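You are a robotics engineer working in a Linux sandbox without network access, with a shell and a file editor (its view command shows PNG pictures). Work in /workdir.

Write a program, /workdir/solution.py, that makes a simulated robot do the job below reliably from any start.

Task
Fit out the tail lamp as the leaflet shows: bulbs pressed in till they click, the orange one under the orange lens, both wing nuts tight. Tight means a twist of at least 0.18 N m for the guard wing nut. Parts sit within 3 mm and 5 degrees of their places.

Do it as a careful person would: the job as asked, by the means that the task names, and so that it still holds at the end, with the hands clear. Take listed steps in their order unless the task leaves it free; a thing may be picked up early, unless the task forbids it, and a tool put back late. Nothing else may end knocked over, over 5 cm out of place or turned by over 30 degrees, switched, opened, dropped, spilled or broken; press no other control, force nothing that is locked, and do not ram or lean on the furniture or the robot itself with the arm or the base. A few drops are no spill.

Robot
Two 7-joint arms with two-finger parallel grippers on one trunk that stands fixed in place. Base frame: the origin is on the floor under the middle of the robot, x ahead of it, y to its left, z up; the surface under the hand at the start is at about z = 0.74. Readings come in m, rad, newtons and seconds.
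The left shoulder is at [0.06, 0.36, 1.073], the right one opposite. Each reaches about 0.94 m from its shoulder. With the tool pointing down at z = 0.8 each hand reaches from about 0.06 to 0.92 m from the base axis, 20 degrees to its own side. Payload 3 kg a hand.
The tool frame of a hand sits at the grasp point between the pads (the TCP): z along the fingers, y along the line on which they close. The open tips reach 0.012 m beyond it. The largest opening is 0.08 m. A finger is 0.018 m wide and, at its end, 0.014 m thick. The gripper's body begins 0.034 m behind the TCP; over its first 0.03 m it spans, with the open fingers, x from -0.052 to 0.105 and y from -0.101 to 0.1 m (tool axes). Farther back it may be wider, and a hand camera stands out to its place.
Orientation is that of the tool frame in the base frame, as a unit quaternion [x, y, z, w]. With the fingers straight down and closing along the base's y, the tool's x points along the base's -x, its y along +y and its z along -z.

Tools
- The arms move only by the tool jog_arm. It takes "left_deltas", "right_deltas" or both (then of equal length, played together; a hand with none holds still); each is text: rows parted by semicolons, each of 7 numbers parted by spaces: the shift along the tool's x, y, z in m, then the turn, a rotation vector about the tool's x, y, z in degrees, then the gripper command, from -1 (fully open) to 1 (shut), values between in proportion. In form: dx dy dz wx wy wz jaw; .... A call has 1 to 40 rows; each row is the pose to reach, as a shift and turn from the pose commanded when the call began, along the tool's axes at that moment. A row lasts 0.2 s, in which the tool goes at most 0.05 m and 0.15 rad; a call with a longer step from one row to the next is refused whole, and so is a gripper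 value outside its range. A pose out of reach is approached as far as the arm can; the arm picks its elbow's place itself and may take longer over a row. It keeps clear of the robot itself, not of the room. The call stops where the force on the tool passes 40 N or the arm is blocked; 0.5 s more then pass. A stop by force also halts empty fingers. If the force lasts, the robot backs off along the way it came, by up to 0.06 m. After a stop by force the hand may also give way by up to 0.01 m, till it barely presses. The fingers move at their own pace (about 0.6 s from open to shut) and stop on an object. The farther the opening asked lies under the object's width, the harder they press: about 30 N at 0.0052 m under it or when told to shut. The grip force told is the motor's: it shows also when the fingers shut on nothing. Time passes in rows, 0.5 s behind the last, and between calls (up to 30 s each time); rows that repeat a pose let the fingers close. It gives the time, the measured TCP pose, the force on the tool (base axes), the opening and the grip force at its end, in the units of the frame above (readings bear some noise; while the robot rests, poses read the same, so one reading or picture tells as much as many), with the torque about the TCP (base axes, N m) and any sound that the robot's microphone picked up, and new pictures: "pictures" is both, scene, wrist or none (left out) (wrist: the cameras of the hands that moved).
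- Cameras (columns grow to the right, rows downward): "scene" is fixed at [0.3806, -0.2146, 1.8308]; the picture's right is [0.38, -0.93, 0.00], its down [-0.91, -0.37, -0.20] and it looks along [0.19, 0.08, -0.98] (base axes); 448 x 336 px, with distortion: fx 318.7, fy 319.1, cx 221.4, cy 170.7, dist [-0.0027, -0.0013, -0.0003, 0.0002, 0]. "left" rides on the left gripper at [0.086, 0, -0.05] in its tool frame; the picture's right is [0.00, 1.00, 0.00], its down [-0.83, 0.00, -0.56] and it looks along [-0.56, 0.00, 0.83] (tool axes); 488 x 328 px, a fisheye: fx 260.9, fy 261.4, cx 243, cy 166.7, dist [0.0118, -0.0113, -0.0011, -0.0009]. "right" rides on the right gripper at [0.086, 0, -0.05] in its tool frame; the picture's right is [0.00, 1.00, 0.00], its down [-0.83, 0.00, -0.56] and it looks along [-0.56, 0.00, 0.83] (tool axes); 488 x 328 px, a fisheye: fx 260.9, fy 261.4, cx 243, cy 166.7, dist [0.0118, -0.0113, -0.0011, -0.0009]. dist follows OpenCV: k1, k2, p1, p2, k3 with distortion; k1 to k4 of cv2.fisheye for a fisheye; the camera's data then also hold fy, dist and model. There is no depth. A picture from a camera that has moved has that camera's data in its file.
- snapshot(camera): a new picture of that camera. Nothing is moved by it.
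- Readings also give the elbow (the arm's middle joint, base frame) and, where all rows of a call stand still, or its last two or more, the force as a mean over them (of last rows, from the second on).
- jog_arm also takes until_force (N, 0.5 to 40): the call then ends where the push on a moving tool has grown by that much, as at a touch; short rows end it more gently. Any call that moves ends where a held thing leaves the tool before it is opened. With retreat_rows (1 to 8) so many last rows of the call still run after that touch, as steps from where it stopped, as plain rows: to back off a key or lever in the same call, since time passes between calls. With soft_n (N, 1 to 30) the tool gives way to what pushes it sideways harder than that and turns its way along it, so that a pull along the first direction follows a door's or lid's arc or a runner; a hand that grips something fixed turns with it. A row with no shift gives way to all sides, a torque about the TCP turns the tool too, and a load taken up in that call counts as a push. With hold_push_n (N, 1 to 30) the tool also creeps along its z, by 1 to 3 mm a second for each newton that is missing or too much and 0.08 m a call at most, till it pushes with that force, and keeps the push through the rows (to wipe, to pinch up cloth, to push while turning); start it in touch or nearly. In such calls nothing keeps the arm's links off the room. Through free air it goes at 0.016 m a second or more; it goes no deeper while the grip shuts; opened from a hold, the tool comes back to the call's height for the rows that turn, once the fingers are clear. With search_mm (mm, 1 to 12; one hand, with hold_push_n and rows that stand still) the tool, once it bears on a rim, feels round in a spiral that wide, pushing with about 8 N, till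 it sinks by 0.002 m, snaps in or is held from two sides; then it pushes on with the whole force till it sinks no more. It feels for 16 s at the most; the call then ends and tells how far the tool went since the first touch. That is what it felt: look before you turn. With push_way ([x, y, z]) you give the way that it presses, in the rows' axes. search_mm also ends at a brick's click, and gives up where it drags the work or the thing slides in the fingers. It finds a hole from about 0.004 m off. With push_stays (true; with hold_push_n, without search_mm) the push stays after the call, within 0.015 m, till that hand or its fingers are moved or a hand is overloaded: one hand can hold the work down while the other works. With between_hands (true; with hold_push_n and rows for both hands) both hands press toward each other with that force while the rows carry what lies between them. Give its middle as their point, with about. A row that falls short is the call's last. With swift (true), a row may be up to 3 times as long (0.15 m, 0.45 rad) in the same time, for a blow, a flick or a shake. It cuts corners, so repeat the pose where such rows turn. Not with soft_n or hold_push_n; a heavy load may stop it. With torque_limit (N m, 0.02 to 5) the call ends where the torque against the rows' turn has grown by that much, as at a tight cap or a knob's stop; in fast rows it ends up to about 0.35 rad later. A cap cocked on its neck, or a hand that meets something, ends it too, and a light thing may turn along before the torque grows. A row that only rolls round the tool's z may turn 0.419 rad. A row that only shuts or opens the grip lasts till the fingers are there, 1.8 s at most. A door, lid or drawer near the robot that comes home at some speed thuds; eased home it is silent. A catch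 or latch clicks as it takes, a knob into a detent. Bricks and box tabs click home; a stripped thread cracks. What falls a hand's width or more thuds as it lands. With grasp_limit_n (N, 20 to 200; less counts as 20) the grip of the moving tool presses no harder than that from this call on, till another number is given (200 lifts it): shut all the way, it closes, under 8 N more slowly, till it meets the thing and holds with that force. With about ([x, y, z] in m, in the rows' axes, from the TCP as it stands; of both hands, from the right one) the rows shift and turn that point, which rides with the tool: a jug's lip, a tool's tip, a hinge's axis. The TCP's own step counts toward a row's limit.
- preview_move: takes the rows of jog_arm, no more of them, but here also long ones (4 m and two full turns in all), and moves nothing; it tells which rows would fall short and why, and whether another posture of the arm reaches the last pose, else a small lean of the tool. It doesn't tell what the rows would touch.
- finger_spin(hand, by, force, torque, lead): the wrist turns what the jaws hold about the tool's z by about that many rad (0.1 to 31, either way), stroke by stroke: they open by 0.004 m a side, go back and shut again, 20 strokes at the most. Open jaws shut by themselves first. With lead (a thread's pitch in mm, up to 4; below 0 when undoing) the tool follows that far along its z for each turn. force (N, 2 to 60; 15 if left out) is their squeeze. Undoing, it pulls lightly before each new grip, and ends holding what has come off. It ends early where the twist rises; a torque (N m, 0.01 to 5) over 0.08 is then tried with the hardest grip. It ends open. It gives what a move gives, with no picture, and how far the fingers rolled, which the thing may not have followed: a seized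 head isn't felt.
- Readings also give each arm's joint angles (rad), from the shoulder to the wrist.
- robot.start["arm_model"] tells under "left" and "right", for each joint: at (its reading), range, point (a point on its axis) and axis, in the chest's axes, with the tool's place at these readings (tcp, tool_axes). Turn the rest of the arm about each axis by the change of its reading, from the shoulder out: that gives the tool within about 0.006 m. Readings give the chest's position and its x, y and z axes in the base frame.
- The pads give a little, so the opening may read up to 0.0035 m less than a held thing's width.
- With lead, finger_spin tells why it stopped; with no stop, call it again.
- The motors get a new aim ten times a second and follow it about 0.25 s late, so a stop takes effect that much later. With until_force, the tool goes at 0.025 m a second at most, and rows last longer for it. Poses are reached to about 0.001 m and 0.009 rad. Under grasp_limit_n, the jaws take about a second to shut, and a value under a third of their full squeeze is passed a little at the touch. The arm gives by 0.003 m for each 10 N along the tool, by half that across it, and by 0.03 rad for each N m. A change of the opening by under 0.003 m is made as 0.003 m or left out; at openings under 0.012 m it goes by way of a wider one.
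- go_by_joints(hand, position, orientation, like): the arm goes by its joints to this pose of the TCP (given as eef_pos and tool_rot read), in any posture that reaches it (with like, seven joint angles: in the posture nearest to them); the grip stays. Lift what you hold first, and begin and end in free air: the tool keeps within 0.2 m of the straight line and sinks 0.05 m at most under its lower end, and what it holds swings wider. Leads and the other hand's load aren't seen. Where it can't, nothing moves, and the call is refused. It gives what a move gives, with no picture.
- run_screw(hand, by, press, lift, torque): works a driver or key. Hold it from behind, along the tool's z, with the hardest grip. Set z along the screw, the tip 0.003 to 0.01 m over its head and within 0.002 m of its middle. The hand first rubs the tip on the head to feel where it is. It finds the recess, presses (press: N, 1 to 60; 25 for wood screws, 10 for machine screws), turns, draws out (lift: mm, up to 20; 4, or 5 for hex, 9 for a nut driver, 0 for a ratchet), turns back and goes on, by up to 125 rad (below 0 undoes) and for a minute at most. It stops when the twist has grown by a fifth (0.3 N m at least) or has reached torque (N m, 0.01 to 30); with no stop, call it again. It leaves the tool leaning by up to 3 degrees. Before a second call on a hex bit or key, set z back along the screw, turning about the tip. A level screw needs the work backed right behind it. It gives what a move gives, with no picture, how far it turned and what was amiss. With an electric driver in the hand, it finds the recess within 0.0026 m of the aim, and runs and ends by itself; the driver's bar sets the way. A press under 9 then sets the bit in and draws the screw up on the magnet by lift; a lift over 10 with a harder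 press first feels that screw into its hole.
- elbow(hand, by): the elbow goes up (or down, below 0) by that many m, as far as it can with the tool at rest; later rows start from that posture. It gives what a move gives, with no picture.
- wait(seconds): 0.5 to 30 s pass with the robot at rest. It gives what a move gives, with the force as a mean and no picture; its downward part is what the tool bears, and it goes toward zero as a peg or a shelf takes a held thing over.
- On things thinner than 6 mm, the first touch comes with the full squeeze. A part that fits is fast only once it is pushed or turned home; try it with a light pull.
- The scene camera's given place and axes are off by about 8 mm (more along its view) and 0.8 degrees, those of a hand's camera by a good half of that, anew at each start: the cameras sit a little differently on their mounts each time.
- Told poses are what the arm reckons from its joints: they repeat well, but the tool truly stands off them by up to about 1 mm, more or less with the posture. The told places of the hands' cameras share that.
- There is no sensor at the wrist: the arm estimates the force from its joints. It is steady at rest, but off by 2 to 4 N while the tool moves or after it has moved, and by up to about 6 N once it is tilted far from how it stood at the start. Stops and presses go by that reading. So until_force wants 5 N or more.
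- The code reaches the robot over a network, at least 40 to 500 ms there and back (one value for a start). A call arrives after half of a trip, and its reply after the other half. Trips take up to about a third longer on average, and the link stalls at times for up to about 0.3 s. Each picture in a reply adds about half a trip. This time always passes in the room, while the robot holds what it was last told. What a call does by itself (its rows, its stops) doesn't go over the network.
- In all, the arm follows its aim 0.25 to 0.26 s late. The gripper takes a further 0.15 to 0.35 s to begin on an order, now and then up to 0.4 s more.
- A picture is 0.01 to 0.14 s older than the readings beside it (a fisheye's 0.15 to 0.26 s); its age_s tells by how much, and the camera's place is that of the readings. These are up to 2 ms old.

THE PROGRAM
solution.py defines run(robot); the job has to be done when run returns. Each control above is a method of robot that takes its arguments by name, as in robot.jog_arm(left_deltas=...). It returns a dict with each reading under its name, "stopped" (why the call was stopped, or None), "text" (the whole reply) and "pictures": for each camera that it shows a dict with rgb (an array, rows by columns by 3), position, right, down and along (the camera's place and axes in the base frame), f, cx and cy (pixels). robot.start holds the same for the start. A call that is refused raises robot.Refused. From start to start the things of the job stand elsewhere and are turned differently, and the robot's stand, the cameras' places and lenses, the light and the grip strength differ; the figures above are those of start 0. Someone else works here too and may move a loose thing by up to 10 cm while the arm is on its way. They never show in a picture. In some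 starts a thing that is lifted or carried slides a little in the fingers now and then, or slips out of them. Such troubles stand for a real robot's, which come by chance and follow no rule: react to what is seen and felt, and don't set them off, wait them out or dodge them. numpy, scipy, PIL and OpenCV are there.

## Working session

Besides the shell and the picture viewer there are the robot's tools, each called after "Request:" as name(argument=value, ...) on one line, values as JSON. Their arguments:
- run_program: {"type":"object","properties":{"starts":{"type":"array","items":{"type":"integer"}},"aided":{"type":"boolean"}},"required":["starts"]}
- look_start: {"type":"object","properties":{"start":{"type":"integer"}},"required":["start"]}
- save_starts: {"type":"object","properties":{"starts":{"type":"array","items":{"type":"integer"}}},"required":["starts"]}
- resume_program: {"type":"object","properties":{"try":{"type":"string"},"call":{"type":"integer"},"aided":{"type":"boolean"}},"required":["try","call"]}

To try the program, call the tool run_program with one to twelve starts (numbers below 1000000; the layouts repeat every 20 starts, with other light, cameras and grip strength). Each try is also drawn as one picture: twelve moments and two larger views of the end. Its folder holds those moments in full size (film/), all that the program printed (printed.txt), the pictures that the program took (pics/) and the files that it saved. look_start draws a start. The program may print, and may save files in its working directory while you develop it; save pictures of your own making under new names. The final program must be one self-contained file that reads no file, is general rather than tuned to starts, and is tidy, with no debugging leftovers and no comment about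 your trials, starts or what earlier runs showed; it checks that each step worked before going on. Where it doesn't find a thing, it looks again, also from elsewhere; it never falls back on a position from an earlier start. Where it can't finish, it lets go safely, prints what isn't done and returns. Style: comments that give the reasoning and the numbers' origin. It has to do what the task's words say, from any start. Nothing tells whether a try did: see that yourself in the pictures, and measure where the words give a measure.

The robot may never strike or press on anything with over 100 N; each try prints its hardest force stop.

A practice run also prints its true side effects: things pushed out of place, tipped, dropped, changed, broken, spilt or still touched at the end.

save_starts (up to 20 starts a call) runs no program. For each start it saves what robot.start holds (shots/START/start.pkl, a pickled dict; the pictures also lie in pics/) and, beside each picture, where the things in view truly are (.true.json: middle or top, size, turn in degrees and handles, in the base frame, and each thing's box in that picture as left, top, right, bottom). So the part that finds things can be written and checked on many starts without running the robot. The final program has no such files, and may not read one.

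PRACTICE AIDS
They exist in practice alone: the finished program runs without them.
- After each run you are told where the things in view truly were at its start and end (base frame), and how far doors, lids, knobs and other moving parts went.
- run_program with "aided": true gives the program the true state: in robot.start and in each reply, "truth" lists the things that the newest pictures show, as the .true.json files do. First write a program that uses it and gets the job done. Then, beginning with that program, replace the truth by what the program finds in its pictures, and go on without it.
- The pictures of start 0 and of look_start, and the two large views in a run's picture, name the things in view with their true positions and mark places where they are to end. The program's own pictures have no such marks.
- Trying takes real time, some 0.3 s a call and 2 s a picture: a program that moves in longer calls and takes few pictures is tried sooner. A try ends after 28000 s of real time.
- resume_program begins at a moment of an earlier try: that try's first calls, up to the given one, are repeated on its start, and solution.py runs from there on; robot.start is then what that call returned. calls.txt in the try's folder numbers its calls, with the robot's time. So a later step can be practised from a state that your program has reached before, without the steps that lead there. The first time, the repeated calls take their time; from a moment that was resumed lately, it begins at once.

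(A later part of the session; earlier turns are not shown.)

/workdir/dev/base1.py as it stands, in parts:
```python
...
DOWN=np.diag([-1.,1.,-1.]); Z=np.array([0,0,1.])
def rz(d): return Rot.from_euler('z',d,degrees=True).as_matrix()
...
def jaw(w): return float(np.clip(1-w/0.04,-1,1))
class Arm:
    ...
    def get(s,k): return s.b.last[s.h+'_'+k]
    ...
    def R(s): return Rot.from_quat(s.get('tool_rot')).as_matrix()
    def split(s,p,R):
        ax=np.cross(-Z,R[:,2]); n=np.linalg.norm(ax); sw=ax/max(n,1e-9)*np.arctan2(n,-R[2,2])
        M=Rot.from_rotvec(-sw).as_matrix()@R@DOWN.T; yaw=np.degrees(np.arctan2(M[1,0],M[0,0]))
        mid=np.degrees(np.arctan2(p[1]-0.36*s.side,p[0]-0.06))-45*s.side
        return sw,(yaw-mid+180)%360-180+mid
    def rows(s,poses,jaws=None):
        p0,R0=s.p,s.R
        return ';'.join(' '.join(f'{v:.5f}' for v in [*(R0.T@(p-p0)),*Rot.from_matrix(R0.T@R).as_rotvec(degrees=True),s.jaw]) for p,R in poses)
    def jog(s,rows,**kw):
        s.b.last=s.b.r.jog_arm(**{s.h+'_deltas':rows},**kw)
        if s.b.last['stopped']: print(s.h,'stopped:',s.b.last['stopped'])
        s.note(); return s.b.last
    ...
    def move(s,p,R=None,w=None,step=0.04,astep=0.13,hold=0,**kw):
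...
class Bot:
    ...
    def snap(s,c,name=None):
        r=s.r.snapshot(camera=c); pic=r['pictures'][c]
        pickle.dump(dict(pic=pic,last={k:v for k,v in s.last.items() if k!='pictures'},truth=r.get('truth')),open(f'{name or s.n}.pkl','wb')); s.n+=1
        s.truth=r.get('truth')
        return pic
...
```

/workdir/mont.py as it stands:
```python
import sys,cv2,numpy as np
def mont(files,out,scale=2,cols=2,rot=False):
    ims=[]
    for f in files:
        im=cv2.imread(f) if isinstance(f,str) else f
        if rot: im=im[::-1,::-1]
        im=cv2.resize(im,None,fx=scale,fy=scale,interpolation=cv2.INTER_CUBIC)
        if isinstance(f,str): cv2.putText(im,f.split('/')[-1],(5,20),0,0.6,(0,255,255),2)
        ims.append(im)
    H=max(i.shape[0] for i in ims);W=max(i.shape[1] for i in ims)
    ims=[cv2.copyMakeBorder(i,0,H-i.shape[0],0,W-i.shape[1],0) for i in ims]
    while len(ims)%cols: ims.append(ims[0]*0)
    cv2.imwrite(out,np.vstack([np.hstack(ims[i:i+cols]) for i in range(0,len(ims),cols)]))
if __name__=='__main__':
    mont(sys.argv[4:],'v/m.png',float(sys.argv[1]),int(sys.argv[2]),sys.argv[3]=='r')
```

Request:
resume_program(try="runs/013_start0", call=404, aided=true)

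```text
start 0: the program ran to its end; ended at 618 s after 34 calls; force stops 0; side effects: none; picture: runs/014_start0/film.png
truly, at the start (base frame, m): lamp guard middle [0.82, -0.03, 0.771], turned -90.0 degrees; reflector bowl middle [0.64, -0.378, 0.763], turned 157.0 degrees; orange lens middle [0.703, -0.076, 0.767], turned -7.0 degrees; reflector bowl middle [0.543, -0.421, 0.761], turned -39.0 degrees; red lens middle [0.703, 0.155, 0.767], turned 168.0 degrees; reflector bowl middle [0.759, -0.262, 0.763], turned 90.0 degrees; red lens middle [0.715, -0.18, 0.767], turned -90.0 degrees; reflector bowl middle [0.764, -0.407, 0.763], turned 115.0 degrees; white lens middle [0.715, 0.02, 0.767], turned -90.0 degrees; orange bulb middle [0.624, 0.402, 0.75], turned 88.0 degrees; clear bulb middle [0.496, 0.086, 0.75], turned -85.0 degrees; clear bulb middle [0.557, 0.239, 0.762], turned -154.0 degrees; clear bulb middle [0.519, 0.232, 0.75], turned 114.0 degrees; guard wing nut middle [0.686, 0.269, 0.759], turned 113.0 degrees; guard wing nut middle [0.732, 0.249, 0.759], turned 8.0 degrees; tail lamp housing middle [0.599, -0.024, 0.782], turned -90.0 degrees
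truly, at the end (base frame, m): lamp guard middle [0.603, -0.029, 0.814], turned -90.0 degrees; orange lens middle [0.603, 0.097, 0.801], turned 84.0 degrees; reflector bowl middle [0.543, -0.422, 0.761], turned -38.0 degrees; red lens middle [0.603, -0.071, 0.801], turned 78.0 degrees; red lens middle [0.603, 0.013, 0.801], turned 3.0 degrees; white lens middle [0.603, -0.155, 0.801], turned 0.0 degrees; clear bulb middle [0.496, 0.086, 0.75], turned -85.0 degrees; clear bulb middle [0.557, 0.239, 0.762], turned -154.0 degrees; clear bulb middle [0.519, 0.232, 0.75], turned 114.0 degrees; guard wing nut middle [0.682, 0.247, 0.758], turned 50.0 degrees; guard wing nut middle [0.603, 0.147, 0.813], turned 81.0 degrees; tail lamp housing middle [0.599, -0.024, 0.782], turned -90.0 degrees; tail lamp job board middle [0.705, -0.03, 0.751], turned -90.0 degrees; tail lamp leaflet middle [0.985, -0.03, 0.873], turned -90.0 degrees
   settle 3 [ 0.2  0.1 -0.1] [ 0.25 -0.04 -0.04]
   NUT [0.432, 0.2, 0.749] 109.0 0
 left [0.4316, 0.1999, 0.7622] F [0.4, 1.0, 0.7] T [0.06, 0.2, 0.05] w 0.016 0.1 j7 -0.737
   NUT [0.432, 0.2, 0.749] 109.0 0
left grip 0.0028 30.4 [0.5, 0.9, 0.6]
   NUT [0.431, 0.2, 0.749] 109.0 1
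   NUT [0.432, 0.2, 0.87] 109.0 1
   settle 4 [ 0.  -0.4 -0.3] [-0.24  0.08  0.08]
   NUT [0.603, 0.147, 0.827] -90.0 1
 left [0.6032, 0.1466, 0.8287] F [2.3, -1.5, -0.7] T [0.04, 0.02, 0.2] w 0.0028 29.9 j7 1.908
(array([-0.1, -0.8, -5.8]), array([0.  , 0.16, 0.  ]))
   NUT [0.603, 0.147, 0.816] -90.0 0
left stopped: stopped in row 3 (left hand): it sank and bears again, or is held from two sides; the commanded pose is now the measured one
1, 1.3992]
left joints allow a turn about the tool's z of: [6.283, -0.698]
the left tool went since the first touch: [0.0, 0.0, 0.0]
chest position: [0.0001, -0.0001, 1.0731]
chest axes: [[1.0, 0.0, 0.0], [0.0, 1.0, 0.0], [0.0, 0.0, 1.0]]
stops so far: 2, the hardest at 87 N
stopped in row 3 (left hand): it sank and bears again, or is held from two sides; the commanded pose is now the measured one
(array([-0.6, -1.1, -8.5]), array([0.08, 0.24, 0.08]))
   NUT [0.603, 0.147, 0.813] -90.0 0
 left [0.6025, 0.1465, 0.8257] F [-1.8, 0.7, 4.1] T [0.07, -0.04, 0.2] w 0.0028 30.1 j7 0.51
(array([-0.8, -0.9, -8.8]), array([  0.09,   0.45, -89.88]))
   NUT [0.603, 0.147, 0.813] -180.0 0
 left [0.6029, 0.1467, 0.8255] F [0.0, -0.3, 3.5] T [0.25, 0.21, 0.11] w 0.0028 29.4 j7 -0.894
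(array([-0.4, -0.7, -9. ]), array([  -0.51,    0.51, -179.84]))
   NUT [0.603, 0.147, 0.813] 90.0 0
left stopped: stopped in row 2 (left hand): the torque grew by the amount asked; the commanded pose is now the measured one
 left [0.6029, 0.1467, 0.8255] F [1.2, -0.3, 0.8] T [0.05, 0.26, 0.01] w 0.0028 30.4 j7 -1.037
(array([-0.4, -0.7, -9. ]), array([  0.48,  -0.48, 170.75]))
   NUT [0.603, 0.147, 0.813] 81.0 0
left grip 0.0096 0.1 [0.9, -0.1, 0.6]
   NUT [0.603, 0.147, 0.813] 81.0 0
   NUT [0.603, 0.147, 0.813] 81.0 0
```

```bash
cd /workdir; cat > crops.py <<'EOF'
import sys,cv2,glob,numpy as np
from mont import mont
def crops(files,x0,x1,y0,y1,scale,cols,out='v/m.png'):
    ims=[]
    for f in files:
        im=cv2.imread(f)[::-1,::-1][y0:y1,x0:x1]; im=cv2.resize(im,None,fx=scale,fy=scale,interpolation=cv2.INTER_CUBIC)
        cv2.putText(im,f.split('/')[-1],(5,15),0,0.5,(0,255,255),1); ims.append(im)
    mont(ims,out,1,cols)
if __name__=='__main__':
    crops(sys.argv[7:],*map(int,sys.argv[1:7]))
EOF
python crops.py 174 314 20 160 3 4 runs/014_start0/pics/*_left.png
```

```text
(no output)
```

View /workdir/v/m.png

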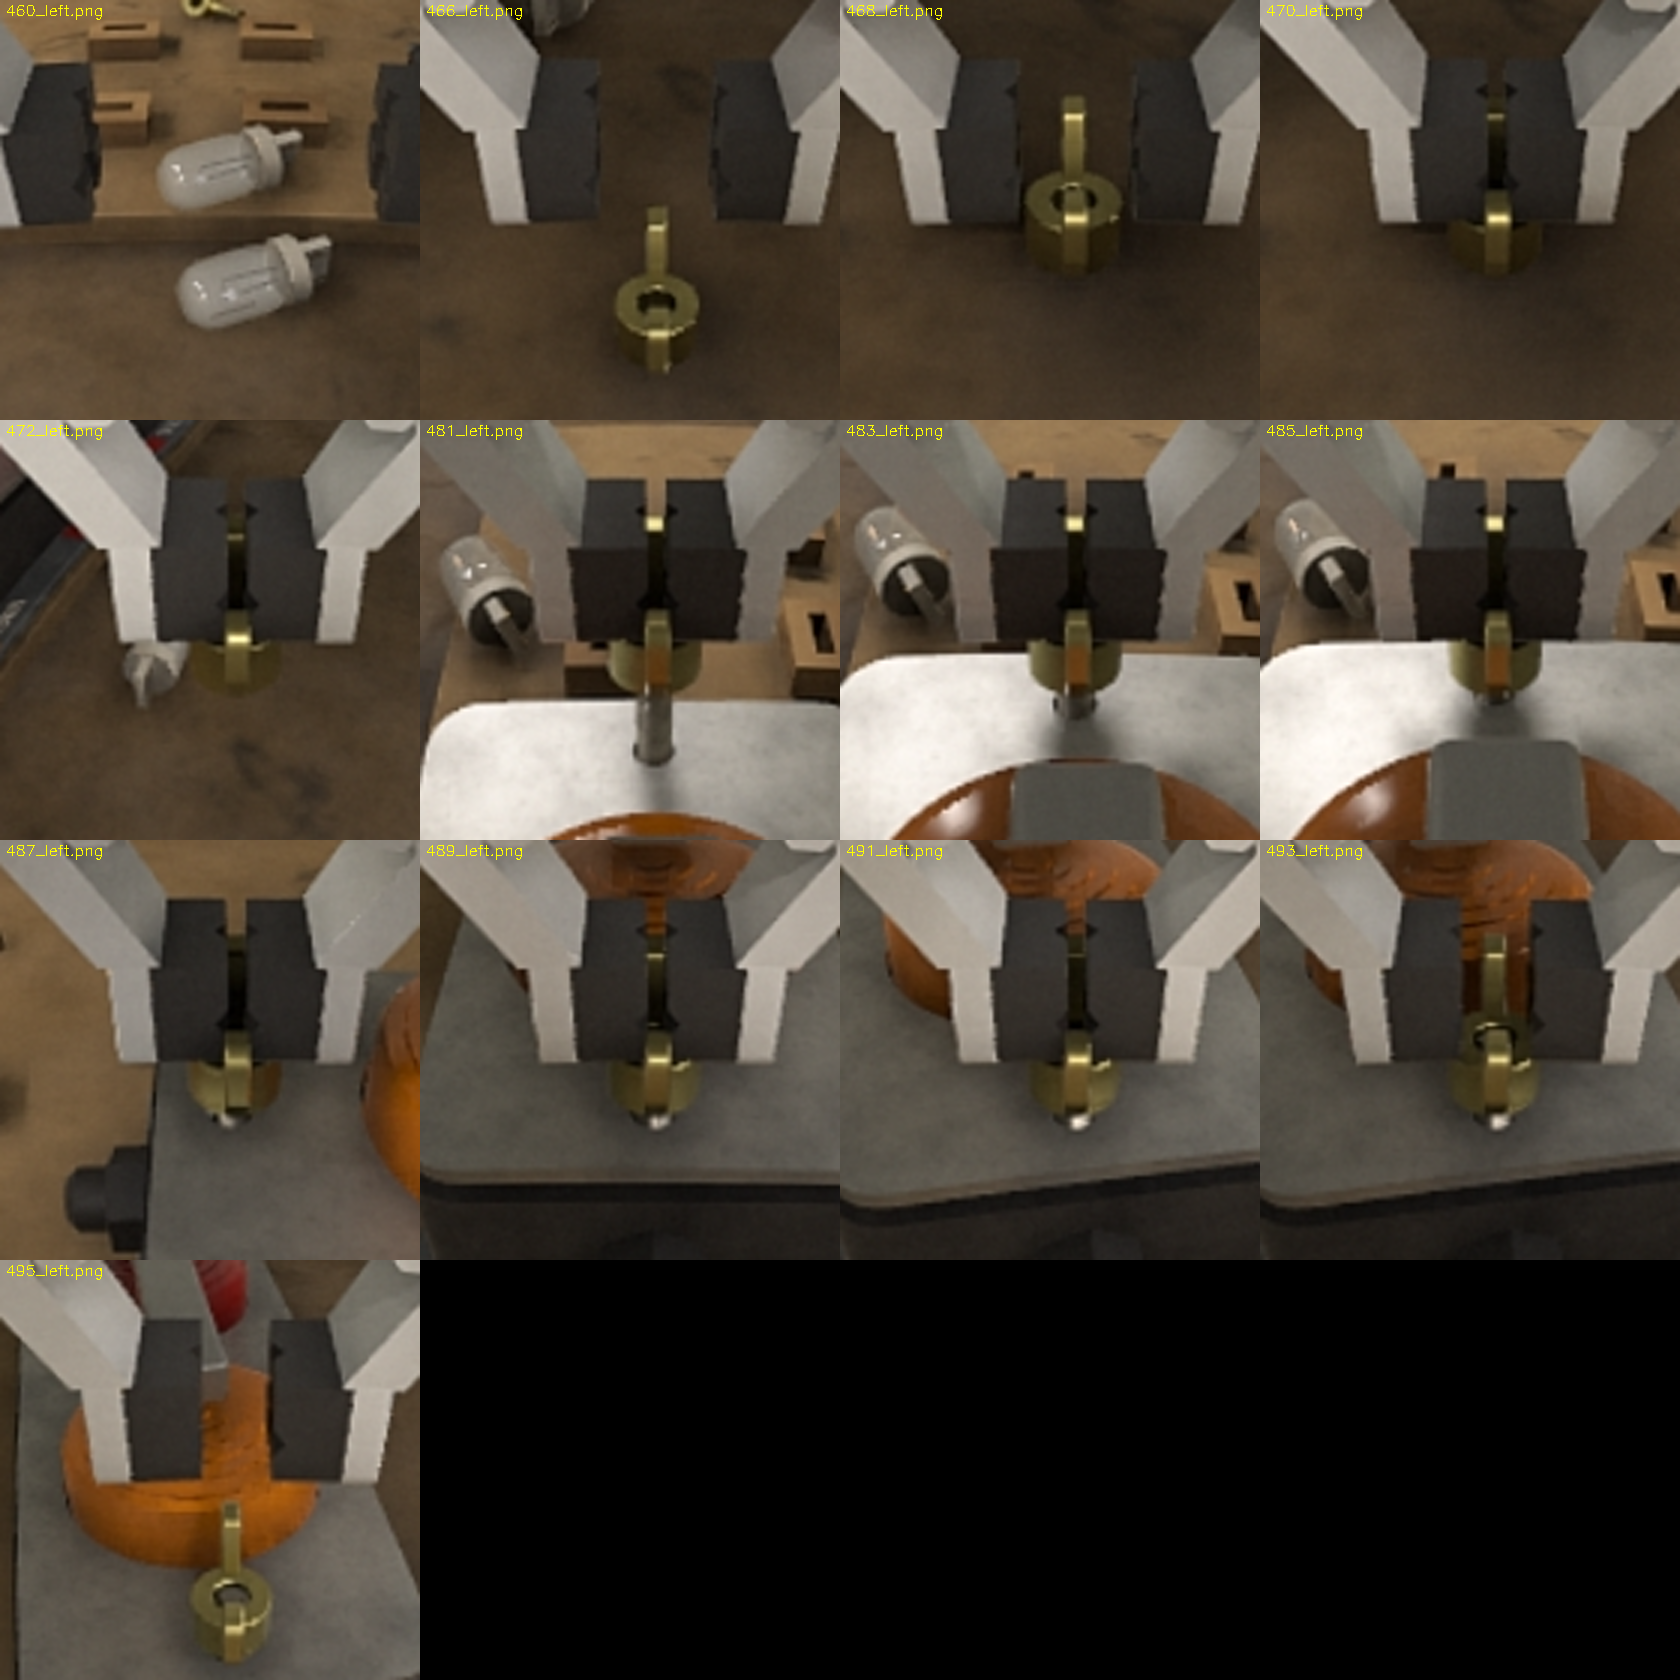

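```bash
cd /workdir; tail -2 runs/014_start0/calls.txt; cp dev/base1.py solution.py; cat >> solution.py <<'EOF'
def run(robot):
    import time
    b=Bot(robot); L,R=b.L,b.Rt
    H=np.array([0.6033,-0.0296,0.790])
    R.jaw=-1; L.jaw=jaw(0.01)
    def nut(p):
        b.snap('left'); t=min([t for t in b.truth if 'nut' in t['name']],key=lambda t:np.linalg.norm(np.array(t['centre'])-p)); print('   NUT',t['centre'],t['yaw'],t['tilt']); return t
    s=np.array([0.6031,0.1471,0.8265]); phi=81.
    def G(a): return rz(a)@DOWN
    L.move(s+Z*0.013,G(phi-180)); L.move(s+Z*0.013,G(phi-90)); L.move(s+Z*0.013,G(phi),w=0.009)
    def log(t): print(t,round(b.last['time'],1),L.get('eef_pos'),round(L.split(L.p,L.R)[1],1),'F',L.get('contact_force'),'Tz',L.get('wrist_torque')[2],'w',L.get('gripper_width'),L.get('finger_force'),b.last.get('heard'))
    for k in range(18):
        z=s-Z*min(0.0005*k,0.007)
        L.move(z,G(phi),step=0.004,until_force=10); log(('in',k))
        tight=False
        for a in (100,198):
            L.move(z-Z*0.0005*a/180,G(phi-a),astep=0.16,torque_limit=0.3); log(a)
            if b.last['stopped'] or L.get('finger_force')>5: tight=True; break
        if tight: nut(L.p); break
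        L.move(z,G(phi-180),astep=0.14)
        L.jog(L.rows([(z+Z*0.007,G(phi-180)),(z+Z*0.012,G(phi-180))]+[(z+Z*0.012,G(phi-180+22*i)) for i in range(1,9)]+[(z+Z*0.012,G(phi))]))
        if k%3==0: nut(L.p)
    y=L.split(L.p,L.R)[1]; p=L.p
    for i in range(16):
        L.move(p,G(y-3*(i+1)),hold=2); log(i)
        if i%2: nut(L.p)
EOF
```

```text
437 617.7 s jog_arm
438 617.8 s snapshot
```

Request:
resume_program(try="runs/014_start0", call=438, aided=true)

```text
start 0: the program ran to its end; ended at 655 s after 31 calls; force stops 0; side effects: lamp nut1 is still touched; picture: runs/015_start0/film.png
truly, at the start (base frame, m): lamp guard middle [0.82, -0.03, 0.771], turned -90.0 degrees; reflector bowl middle [0.64, -0.378, 0.763], turned 157.0 degrees; orange lens middle [0.703, -0.076, 0.767], turned -7.0 degrees; reflector bowl middle [0.543, -0.421, 0.761], turned -39.0 degrees; red lens middle [0.703, 0.155, 0.767], turned 168.0 degrees; reflector bowl middle [0.759, -0.262, 0.763], turned 90.0 degrees; red lens middle [0.715, -0.18, 0.767], turned -90.0 degrees; reflector bowl middle [0.764, -0.407, 0.763], turned 115.0 degrees; white lens middle [0.715, 0.02, 0.767], turned -90.0 degrees; orange bulb middle [0.624, 0.402, 0.75], turned 88.0 degrees; clear bulb middle [0.496, 0.086, 0.75], turned -85.0 degrees; clear bulb middle [0.557, 0.239, 0.762], turned -154.0 degrees; clear bulb middle [0.519, 0.232, 0.75], turned 114.0 degrees; guard wing nut middle [0.686, 0.269, 0.759], turned 113.0 degrees; guard wing nut middle [0.732, 0.249, 0.759], turned 8.0 degrees; tail lamp housing middle [0.599, -0.024, 0.782], turned -90.0 degrees
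truly, at the end (base frame, m): lamp guard middle [0.603, -0.029, 0.814], turned -90.0 degrees; orange lens middle [0.603, 0.097, 0.801], turned 84.0 degrees; reflector bowl middle [0.543, -0.422, 0.761], turned -38.0 degrees; red lens middle [0.603, -0.071, 0.801], turned 78.0 degrees; red lens middle [0.603, 0.013, 0.801], turned 3.0 degrees; white lens middle [0.603, -0.155, 0.801], turned 0.0 degrees; clear bulb middle [0.496, 0.086, 0.75], turned -85.0 degrees; clear bulb middle [0.557, 0.239, 0.762], turned -154.0 degrees; clear bulb middle [0.519, 0.232, 0.75], turned 114.0 degrees; guard wing nut middle [0.683, 0.247, 0.758], turned 50.0 degrees; guard wing nut middle [0.603, 0.147, 0.812], turned -97.0 degrees; tail lamp housing middle [0.599, -0.024, 0.782], turned -90.0 degrees; tail lamp job board middle [0.705, -0.03, 0.751], turned -90.0 degrees; tail lamp leaflet middle [0.985, -0.03, 0.873], turned -90.0 degrees
('in', 0) 626.8 [0.6032, 0.1471, 0.8264] 80.8 F [1.0, 2.2, 0.7] Tz 0.15 w 0.0096 0.0 None
100 630.3 [0.6032, 0.1474, 0.8266] -18.8 F [0.6, 0.7, 0.6] Tz -0.03 w 0.0084 0.1 None
left stopped: stopped in row 6 (left hand): the torque grew by the amount asked; the commanded pose is now the measured one
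198 632.8 [0.603, 0.1467, 0.8261] -66.5 F [1.2, 0.4, -1.0] Tz 0.13 w 0.0088 0.2 None
   NUT [0.603, 0.147, 0.812] -51.0 0
0 634.3 [0.603, 0.1465, 0.8267] -69.8 F [1.3, 0.2, -0.6] Tz 0.09 w 0.0088 0.9 None
1 635.6 [0.6028, 0.1462, 0.8258] -72.2 F [2.1, 0.0, 0.1] Tz 0.1 w 0.0088 1.4 None
   NUT [0.603, 0.147, 0.812] -55.0 0
2 637.0 [0.6025, 0.147, 0.8256] -75.5 F [1.8, -0.4, -1.1] Tz 0.05 w 0.0088 1.0 None
3 638.2 [0.6028, 0.1464, 0.8262] -78.6 F [-0.4, 0.2, -1.4] Tz 0.04 w 0.0092 1.3 None
   NUT [0.603, 0.147, 0.812] -61.0 0
4 639.7 [0.603, 0.1465, 0.8262] -81.7 F [-0.6, 0.4, -0.3] Tz 0.03 w 0.0092 1.4 None
5 641.0 [0.6033, 0.1467, 0.8263] -84.2 F [-0.7, 0.2, -0.6] Tz 0.0 w 0.0088 1.4 None
   NUT [0.603, 0.147, 0.812] -69.0 0
6 642.5 [0.6034, 0.1476, 0.8265] -87.8 F [0.2, 0.6, -0.1] Tz -0.05 w 0.0088 0.5 None
7 643.8 [0.6028, 0.1463, 0.8262] -90.3 F [0.3, 1.0, -0.7] Tz -0.01 w 0.0088 0.2 None
   NUT [0.603, 0.147, 0.812] -74.0 0
8 645.2 [0.603, 0.1464, 0.8256] -93.4 F [0.7, 1.3, -1.3] Tz 0.08 w 0.0088 1.2 None
9 646.5 [0.6029, 0.1471, 0.8256] -96.6 F [-1.9, -0.1, -0.1] Tz -0.02 w 0.0088 1.1 None
   NUT [0.603, 0.147, 0.812] -79.0 0
10 647.9 [0.6028, 0.1463, 0.8266] -99.3 F [-1.0, 1.9, -0.5] Tz -0.1 w 0.0088 1.0 None
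11 649.1 [0.6033, 0.147, 0.8261] -102.7 F [-2.7, 2.0, 0.1] Tz -0.07 w 0.0088 1.1 None
   NUT [0.603, 0.147, 0.812] -86.0 0
12 650.6 [0.603, 0.147, 0.8262] -105.4 F [-0.9, 1.5, -0.6] Tz 0.03 w 0.0088 2.0 None
13 651.8 [0.6031, 0.1463, 0.8261] -108.6 F [-1.9, 2.3, -0.4] Tz 0.1 w 0.0092 1.2 None
   NUT [0.603, 0.147, 0.812] -91.0 0
14 653.2 [0.6031, 0.1467, 0.8263] -111.3 F [-1.1, 1.2, -0.2] Tz 0.01 w 0.0088 0.3 None
15 654.5 [0.6031, 0.1467, 0.8264] -114.4 F [-0.3, 0.1, -0.5] Tz 0.07 w 0.0088 0.9 None
   NUT [0.603, 0.147, 0.812] -97.0 0
```

```bash
cd /workdir; cat runs/015_start0/printed.txt | cut -c1-200
```

```text
('in', 0) 626.8 [0.6032, 0.1471, 0.8264] 80.8 F [1.0, 2.2, 0.7] Tz 0.15 w 0.0096 0.0 None
100 630.3 [0.6032, 0.1474, 0.8266] -18.8 F [0.6, 0.7, 0.6] Tz -0.03 w 0.0084 0.1 None
left stopped: stopped in row 6 (left hand): the torque grew by the amount asked; the commanded pose is now the measured one
198 632.8 [0.603, 0.1467, 0.8261] -66.5 F [1.2, 0.4, -1.0] Tz 0.13 w 0.0088 0.2 None
   NUT [0.603, 0.147, 0.812] -51.0 0
0 634.3 [0.603, 0.1465, 0.8267] -69.8 F [1.3, 0.2, -0.6] Tz 0.09 w 0.0088 0.9 None
1 635.6 [0.6028, 0.1462, 0.8258] -72.2 F [2.1, 0.0, 0.1] Tz 0.1 w 0.0088 1.4 None
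   NUT [0.603, 0.147, 0.812] -55.0 0
2 637.0 [0.6025, 0.147, 0.8256] -75.5 F [1.8, -0.4, -1.1] Tz 0.05 w 0.0088 1.0 None
3 638.2 [0.6028, 0.1464, 0.8262] -78.6 F [-0.4, 0.2, -1.4] Tz 0.04 w 0.0092 1.3 None
   NUT [0.603, 0.147, 0.812] -61.0 0
4 639.7 [0.603, 0.1465, 0.8262] -81.7 F [-0.6, 0.4, -0.3] Tz 0.03 w 0.0092 1.4 None
5 641.0 [0.6033, 0.1467, 0.8263] -84.2 F [-0.7, 0.2, -0.6] Tz 0.0 w 0.0088 1.4 None
   NUT [0.603, 0.147, 0.812] -69.0 0
6 642.5 [0.6034, 0.1476, 0.8265] -87.8 F [0.2, 0.6, -0.1] Tz -0.05 w 0.0088 0.5 None
7 643.8 [0.6028, 0.1463, 0.8262] -90.3 F [0.3, 1.0, -0.7] Tz -0.01 w 0.0088 0.2 None
   NUT [0.603, 0.147, 0.812] -74.0 0
8 645.2 [0.603, 0.1464, 0.8256] -93.4 F [0.7, 1.3, -1.3] Tz 0.08 w 0.0088 1.2 None
9 646.5 [0.6029, 0.1471, 0.8256] -96.6 F [-1.9, -0.1, -0.1] Tz -0.02 w 0.0088 1.1 None
   NUT [0.603, 0.147, 0.812] -79.0 0
10 647.9 [0.6028, 0.1463, 0.8266] -99.3 F [-1.0, 1.9, -0.5] Tz -0.1 w 0.0088 1.0 None
11 649.1 [0.6033, 0.147, 0.8261] -102.7 F [-2.7, 2.0, 0.1] Tz -0.07 w 0.0088 1.1 None
   NUT [0.603, 0.147, 0.812] -86.0 0
12 650.6 [0.603, 0.147, 0.8262] -105.4 F [-0.9, 1.5, -0.6] Tz 0.03 w 0.0088 2.0 None
13 651.8 [0.6031, 0.1463, 0.8261] -108.6 F [-1.9, 2.3, -0.4] Tz 0.1 w 0.0092 1.2 None
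   NUT [0.603, 0.147, 0.812] -91.0 0
14 653.2 [0.6031, 0.1467, 0.8263] -111.3 F [-1.1, 1.2, -0.2] Tz 0.01 w 0.0088 0.3 None
15 654.5 [0.6031, 0.1467, 0.8264] -114.4 F [-0.3, 0.1, -0.5] Tz 0.07 w 0.0088 0.9 None
   NUT [0.603, 0.147, 0.812] -97.0 0
```

```bash
cd /workdir; tail -1 runs/015_start0/calls.txt; cp dev/base1.py solution.py; cat >> solution.py <<'EOF'
def run(robot):
    b=Bot(robot); L,R=b.L,b.Rt
    R.jaw=-1; L.jaw=jaw(0.009)
    def nut(p):
        b.snap('left'); t=min([t for t in b.truth if 'nut' in t['name']],key=lambda t:np.linalg.norm(np.array(t['centre'])-p)); print('   NUT',t['centre'],t['yaw'],t['tilt']); return t
    s=np.array([0.6031,0.1471,0.826]); phi=83.
    def G(a): return rz(a)@DOWN
    def log(t): print(t,round(b.last['time'],1),L.get('eef_pos'),round(L.split(L.p,L.R)[1],1),'F',L.get('contact_force'),'Tz',L.get('wrist_torque')[2],'w',L.get('gripper_width'),L.get('finger_force'),b.last.get('heard'))
    for k in range(18):
        z=s-Z*min(0.0005*k,0.0065)
        L.move(z,G(phi-180),astep=0.17)
        L.jog(L.rows([(z+Z*0.007,G(phi-180)),(z+Z*0.012,G(phi-180))]+[(z+Z*0.012,G(phi-180+22*i)) for i in range(1,9)]+[(z+Z*0.012,G(phi))]))
        if k%3==0: nut(L.p)
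        L.move(z,G(phi),step=0.004,until_force=10); log(('in',k))
        tight=False
        for a in (108,198) if k<9 else (48,78,108,138,168,198):
            L.move(z-Z*0.0005*a/180,G(phi-a),astep=0.14); log(a)
            if b.last['stopped'] or L.get('finger_force')>4: tight=True; break
        if tight: nut(L.p); break
    y=L.split(L.p,L.R)[1]; p=L.p
    for i in range(16):
        L.move(p,G(y-3*(i+1)),hold=2); log(i)
        if i%2: nut(L.p)
EOF
```

```text
469 654.6 s snapshot
```

Request:
resume_program(try="runs/015_start0", call=469, aided=true)

```text
start 0: the program ran to its end; ended at 829 s after 96 calls; force stops 0; side effects: lamp housing is still touched; lamp nut1 is still touched; picture: runs/016_start0/film.png
truly, at the start (base frame, m): lamp guard middle [0.82, -0.03, 0.771], turned -90.0 degrees; reflector bowl middle [0.64, -0.378, 0.763], turned 157.0 degrees; orange lens middle [0.703, -0.076, 0.767], turned -7.0 degrees; reflector bowl middle [0.543, -0.421, 0.761], turned -39.0 degrees; red lens middle [0.703, 0.155, 0.767], turned 168.0 degrees; reflector bowl middle [0.759, -0.262, 0.763], turned 90.0 degrees; red lens middle [0.715, -0.18, 0.767], turned -90.0 degrees; reflector bowl middle [0.764, -0.407, 0.763], turned 115.0 degrees; white lens middle [0.715, 0.02, 0.767], turned -90.0 degrees; orange bulb middle [0.624, 0.402, 0.75], turned 88.0 degrees; clear bulb middle [0.496, 0.086, 0.75], turned -85.0 degrees; clear bulb middle [0.557, 0.239, 0.762], turned -154.0 degrees; clear bulb middle [0.519, 0.232, 0.75], turned 114.0 degrees; guard wing nut middle [0.686, 0.269, 0.759], turned 113.0 degrees; guard wing nut middle [0.732, 0.249, 0.759], turned 8.0 degrees; tail lamp housing middle [0.599, -0.024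, 0.782], turned -90.0 degrees
truly, at the end (base frame, m): lamp guard middle [0.6, -0.028, 0.816], turned -89.0 degrees; orange lens middle [0.597, 0.097, 0.802], turned 85.0 degrees; reflector bowl middle [0.542, -0.423, 0.76], turned -38.0 degrees; red lens middle [0.6, -0.071, 0.801], turned 79.0 degrees; red lens middle [0.598, 0.013, 0.801], turned 4.0 degrees; white lens middle [0.602, -0.155, 0.801], turned 1.0 degrees; clear bulb middle [0.496, 0.086, 0.75], turned -85.0 degrees; clear bulb middle [0.557, 0.239, 0.762], turned -154.0 degrees; clear bulb middle [0.519, 0.232, 0.75], turned 114.0 degrees; guard wing nut middle [0.682, 0.248, 0.758], turned 50.0 degrees; guard wing nut middle [0.596, 0.147, 0.807], turned 35.0 degrees; tail lamp housing middle [0.595, -0.024, 0.782], turned -89.0 degrees; tail lamp job board middle [0.705, -0.029, 0.751], turned -90.0 degrees; tail lamp leaflet middle [0.985, -0.03, 0.873], turned -90.0 degrees
0.8207] -115.3 F [0.5, 0.6, -0.8] Tz -0.15 w 0.0088 0.0 None
('in', 10) 781.2 [0.6027, 0.1479, 0.8211] 82.8 F [1.2, 0.7, 0.6] Tz 0.07 w 0.0088 0.3 None
48 783.9 [0.6033, 0.147, 0.8212] 34.9 F [0.5, 0.3, 0.1] Tz 0.03 w 0.0092 0.0 None
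78 786.0 [0.6041, 0.1468, 0.8208] 4.9 F [0.3, -0.1, -1.4] Tz 0.05 w 0.0084 0.1 None
108 788.2 [0.6024, 0.1473, 0.8204] -25.1 F [0.9, 1.0, -1.1] Tz 0.01 w 0.0088 0.0 None
138 790.4 [0.6031, 0.147, 0.8209] -54.7 F [0.6, 1.3, -1.3] Tz 0.07 w 0.0092 0.1 None
168 792.5 [0.6029, 0.147, 0.8205] -85.4 F [1.5, 1.5, 0.4] Tz -0.04 w 0.0124 0.1 None
198 794.9 [0.6031, 0.1473, 0.8201] -114.9 F [0.2, 1.4, -1.2] Tz 0.01 w 0.0096 0.1 None
('in', 11) 800.2 [0.6027, 0.1461, 0.8201] 82.8 F [1.1, 1.2, -0.1] Tz 0.14 w 0.0096 0.0 None
48 803.3 [0.6034, 0.1476, 0.8204] 35.7 F [0.3, -0.4, -0.5] Tz 0.37 w 0.012 16.2 None
   NUT [0.603, 0.147, 0.807] 63.0 0
0 804.8 [0.6035, 0.1477, 0.8206] 32.9 F [0.3, -0.4, 0.0] Tz 0.5 w 0.012 18.9 None
1 806.0 [0.6036, 0.1478, 0.8206] 29.8 F [0.2, -0.3, -0.1] Tz 0.52 w 0.012 18.7 None
   NUT [0.603, 0.147, 0.807] 58.0 0
2 807.5 [0.6036, 0.1478, 0.8207] 26.9 F [2.9, 0.3, -0.4] Tz 0.47 w 0.0124 19.5 None
3 809.3 [0.6036, 0.1478, 0.8208] 23.5 F [3.2, 0.9, -0.7] Tz 0.46 w 0.0128 18.1 None
   NUT [0.603, 0.147, 0.807] 53.0 0
4 810.8 [0.6037, 0.1477, 0.8208] 21.0 F [3.9, 2.2, -0.6] Tz 0.45 w 0.0128 18.9 None
5 812.6 [0.6035, 0.1476, 0.8208] 18.1 F [3.6, 2.1, -0.1] Tz 0.65 w 0.0124 29.6 None
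   NUT [0.603, 0.147, 0.807] 47.0 0
6 814.0 [0.6035, 0.1474, 0.8208] 14.5 F [3.2, 2.4, 1.8] Tz 0.5 w 0.0132 19.6 None
7 815.9 [0.6032, 0.1471, 0.8207] 12.0 F [3.1, 2.4, 2.8] Tz 0.61 w 0.0124 30.1 None
   NUT [0.603, 0.147, 0.807] 42.0 0
8 817.8 [0.6029, 0.1469, 0.8205] 8.4 F [2.5, -0.7, 2.1] Tz 0.68 w 0.0128 30.0 None
9 819.0 [0.603, 0.1469, 0.8205] 5.5 F [2.5, -0.6, 1.5] Tz 0.37 w 0.0136 19.9 None
   NUT [0.603, 0.147, 0.807] 37.0 0
10 821.0 [0.6033, 0.1471, 0.8205] 3.2 F [0.8, -3.6, 3.8] Tz 0.65 w 0.0128 29.2 None
11 822.7 [0.6037, 0.1474, 0.8206] -0.2 F [-0.1, -3.3, 4.2] Tz 0.74 w 0.0144 30.3 None
   NUT [0.603, 0.147, 0.807] 34.0 0
12 824.2 [0.6039, 0.1476, 0.8206] -2.3 F [2.0, -3.3, 3.1] Tz 1.04 w 0.0152 29.1 None
13 825.4 [0.604, 0.1478, 0.8205] -6.0 F [5.8, -4.0, 2.3] Tz 1.56 w 0.0168 29.8 None
   NUT [0.603, 0.147, 0.807] 34.0 0
14 826.9 [0.6044, 0.148, 0.8206] -8.6 F [8.0, -4.4, 2.6] Tz 1.68 w 0.0184 30.0 None
15 828.6 [0.6034, 0.1498, 0.82] -15.1 F [7.1, 1.7, 2.7] Tz 0.25 w 0.0152 18.1 None
   NUT [0.596, 0.147, 0.807] 35.0 0
```

```bash
cd /workdir; cat runs/016_start0/printed.txt | cut -c1-200 | head -60
```

```text
   NUT [0.603, 0.147, 0.812] -97.0 0
('in', 0) 660.2 [0.6037, 0.1473, 0.826] 83.0 F [0.9, 2.0, 0.4] Tz 0.23 w 0.0084 0.0 None
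108 663.7 [0.6029, 0.1466, 0.826] -25.4 F [0.2, -0.1, 1.4] Tz 0.03 w 0.0088 1.4 None
198 666.8 [0.603, 0.147, 0.8252] -115.0 F [1.8, 0.1, 0.9] Tz 0.19 w 0.0092 1.3 None
('in', 1) 671.9 [0.6035, 0.1474, 0.8258] 83.1 F [0.3, 0.0, -0.1] Tz 0.09 w 0.0084 0.0 None
108 675.4 [0.6023, 0.1466, 0.8256] -25.4 F [2.3, 0.8, -0.1] Tz 0.02 w 0.0088 1.2 None
198 678.4 [0.6032, 0.1475, 0.8249] -115.1 F [-1.2, -0.5, -0.4] Tz -0.05 w 0.0088 0.7 None
('in', 2) 683.6 [0.6029, 0.1468, 0.8256] 82.7 F [0.2, 1.5, 1.1] Tz 0.07 w 0.0084 0.0 None
108 687.0 [0.6032, 0.1467, 0.8249] -25.1 F [-1.7, 0.1, -1.1] Tz 0.1 w 0.0092 1.6 None
198 690.1 [0.6031, 0.1477, 0.8239] -114.7 F [0.6, 0.4, -1.3] Tz 0.13 w 0.0092 1.5 None
   NUT [0.603, 0.147, 0.811] 83.0 0
('in', 3) 695.5 [0.6027, 0.1472, 0.8247] 82.8 F [0.8, 1.2, -0.3] Tz 0.29 w 0.0084 0.0 None
108 699.0 [0.603, 0.1467, 0.8245] -25.0 F [1.9, -1.5, -1.3] Tz 0.1 w 0.0088 1.0 None
198 702.0 [0.6029, 0.1477, 0.8238] -114.7 F [0.7, 0.0, 0.8] Tz 0.03 w 0.0088 1.4 None
('in', 4) 707.4 [0.6035, 0.1471, 0.824] 82.7 F [-0.4, -0.4, 0.6] Tz 0.16 w 0.0084 0.1 None
108 710.8 [0.6027, 0.1468, 0.8236] -24.8 F [2.1, -1.7, -0.9] Tz 0.06 w 0.0088 0.8 None
198 713.9 [0.6029, 0.1471, 0.8236] -115.2 F [2.5, 0.9, 0.2] Tz 0.12 w 0.0092 1.6 None
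('in', 5) 719.0 [0.6036, 0.1471, 0.8241] 83.0 F [-0.3, 0.7, -0.3] Tz 0.03 w 0.0084 0.1 None
108 722.4 [0.6032, 0.1468, 0.8231] -25.0 F [0.7, 0.2, -0.1] Tz 0.32 w 0.0088 1.2 None
198 725.5 [0.6031, 0.1472, 0.8231] -115.2 F [0.9, 0.9, 0.0] Tz 0.12 w 0.0088 0.9 None
   NUT [0.603, 0.147, 0.809] -97.0 0
('in', 6) 730.8 [0.6034, 0.147, 0.8229] 83.0 F [1.4, 1.0, 1.4] Tz 0.09 w 0.0084 0.0 None
108 734.3 [0.6033, 0.1467, 0.8231] -25.4 F [0.2, -1.8, 0.4] Tz 0.11 w 0.0088 1.5 None
198 737.4 [0.6032, 0.1473, 0.8224] -114.8 F [0.0, -0.3, -0.1] Tz 0.1 w 0.0088 1.2 None
('in', 7) 742.6 [0.6029, 0.1471, 0.8226] 82.8 F [0.5, 1.6, 0.3] Tz 0.2 w 0.0084 0.0 None
108 746.0 [0.6026, 0.1468, 0.8229] -25.1 F [0.4, -1.6, -0.9] Tz 0.05 w 0.0088 0.3 None
198 749.0 [0.6032, 0.1477, 0.8218] -115.1 F [-0.4, 1.2, 0.1] Tz 0.02 w 0.0088 0.2 None
('in', 8) 754.4 [0.6032, 0.1473, 0.8212] 82.8 F [0.1, 0.8, 0.3] Tz 0.12 w 0.0084 0.0 None
108 757.9 [0.6032, 0.1468, 0.8216] -25.1 F [0.0, 1.9, 0.0] Tz 0.04 w 0.0088 1.9 None
198 760.9 [0.603, 0.1471, 0.8223] -114.9 F [-0.4, 1.3, -0.2] Tz 0.13 w 0.0088 1.0 None
   NUT [0.603, 0.147, 0.808] 83.0 0
('in', 9) 766.5 [0.6031, 0.1475, 0.8208] 82.7 F [0.1, 0.9, 0.3] Tz 0.09 w 0.0084 0.0 None
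48 768.4 [0.603, 0.1469, 0.8218] 34.9 F [0.1, 0.8, -0.7] Tz 0.04 w 0.0092 1.6 None
78 769.8 [0.603, 0.1467, 0.8215] 5.0 F [0.3, 0.5, -1.1] Tz 0.15 w 0.0088 0.8 None
108 771.2 [0.6036, 0.1466, 0.8212] -25.0 F [-0.8, -1.3, -1.5] Tz 0.09 w 0.0088 0.9 None
138 772.7 [0.6021, 0.1475, 0.8213] -54.8 F [-0.2, -2.1, -0.6] Tz 0.05 w 0.0088 1.1 None
168 774.1 [0.6032, 0.1476, 0.8209] -84.9 F [-2.0, -0.1, -0.5] Tz -0.14 w 0.0088 1.3 None
198 776.1 [0.6037, 0.1465, 0.8207] -115.3 F [0.5, 0.6, -0.8] Tz -0.15 w 0.0088 0.0 None
('in', 10) 781.2 [0.6027, 0.1479, 0.8211] 82.8 F [1.2, 0.7, 0.6] Tz 0.07 w 0.0088 0.3 None
48 783.9 [0.6033, 0.147, 0.8212] 34.9 F [0.5, 0.3, 0.1] Tz 0.03 w 0.0092 0.0 None
78 786.0 [0.6041, 0.1468, 0.8208] 4.9 F [0.3, -0.1, -1.4] Tz 0.05 w 0.0084 0.1 None
108 788.2 [0.6024, 0.1473, 0.8204] -25.1 F [0.9, 1.0, -1.1] Tz 0.01 w 0.0088 0.0 None
138 790.4 [0.6031, 0.147, 0.8209] -54.7 F [0.6, 1.3, -1.3] Tz 0.07 w 0.0092 0.1 None
168 792.5 [0.6029, 0.147, 0.8205] -85.4 F [1.5, 1.5, 0.4] Tz -0.04 w 0.0124 0.1 None
198 794.9 [0.6031, 0.1473, 0.8201] -114.9 F [0.2, 1.4, -1.2] Tz 0.01 w 0.0096 0.1 None
('in', 11) 800.2 [0.6027, 0.1461, 0.8201] 82.8 F [1.1, 1.2, -0.1] Tz 0.14 w 0.0096 0.0 None
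48 803.3 [0.6034, 0.1476, 0.8204] 35.7 F [0.3, -0.4, -0.5] Tz 0.37 w 0.012 16.2 None
   NUT [0.603, 0.147, 0.807] 63.0 0
0 804.8 [0.6035, 0.1477, 0.8206] 32.9 F [0.3, -0.4, 0.0] Tz 0.5 w 0.012 18.9 None
1 806.0 [0.6036, 0.1478, 0.8206] 29.8 F [0.2, -0.3, -0.1] Tz 0.52 w 0.012 18.7 None
   NUT [0.603, 0.147, 0.807] 58.0 0
2 807.5 [0.6036, 0.1478, 0.8207] 26.9 F [2.9, 0.3, -0.4] Tz 0.47 w 0.0124 19.5 None
3 809.3 [0.6036, 0.1478, 0.8208] 23.5 F [3.2, 0.9, -0.7] Tz 0.46 w 0.0128 18.1 None
   NUT [0.603, 0.147, 0.807] 53.0 0
4 810.8 [0.6037, 0.1477, 0.8208] 21.0 F [3.9, 2.2, -0.6] Tz 0.45 w 0.0128 18.9 None
5 812.6 [0.6035, 0.1476, 0.8208] 18.1 F [3.6, 2.1, -0.1] Tz 0.65 w 0.0124 29.6 None
   NUT [0.603, 0.147, 0.807] 47.0 0
6 814.0 [0.6035, 0.1474, 0.8208] 14.5 F [3.2, 2.4, 1.8] Tz 0.5 w 0.0132 19.6 None
7 815.9 [0.6032, 0.1471, 0.8207] 12.0 F [3.1, 2.4, 2.8] Tz 0.61 w 0.0124 30.1 None
   NUT [0.603, 0.147, 0.807] 42.0 0
```

```bash
cd /workdir; python mont.py 0.8 5 r $(for s in $(seq 0 19); do echo shots/$s/pics/000_left.png; done)
```

```text
(no output)
```

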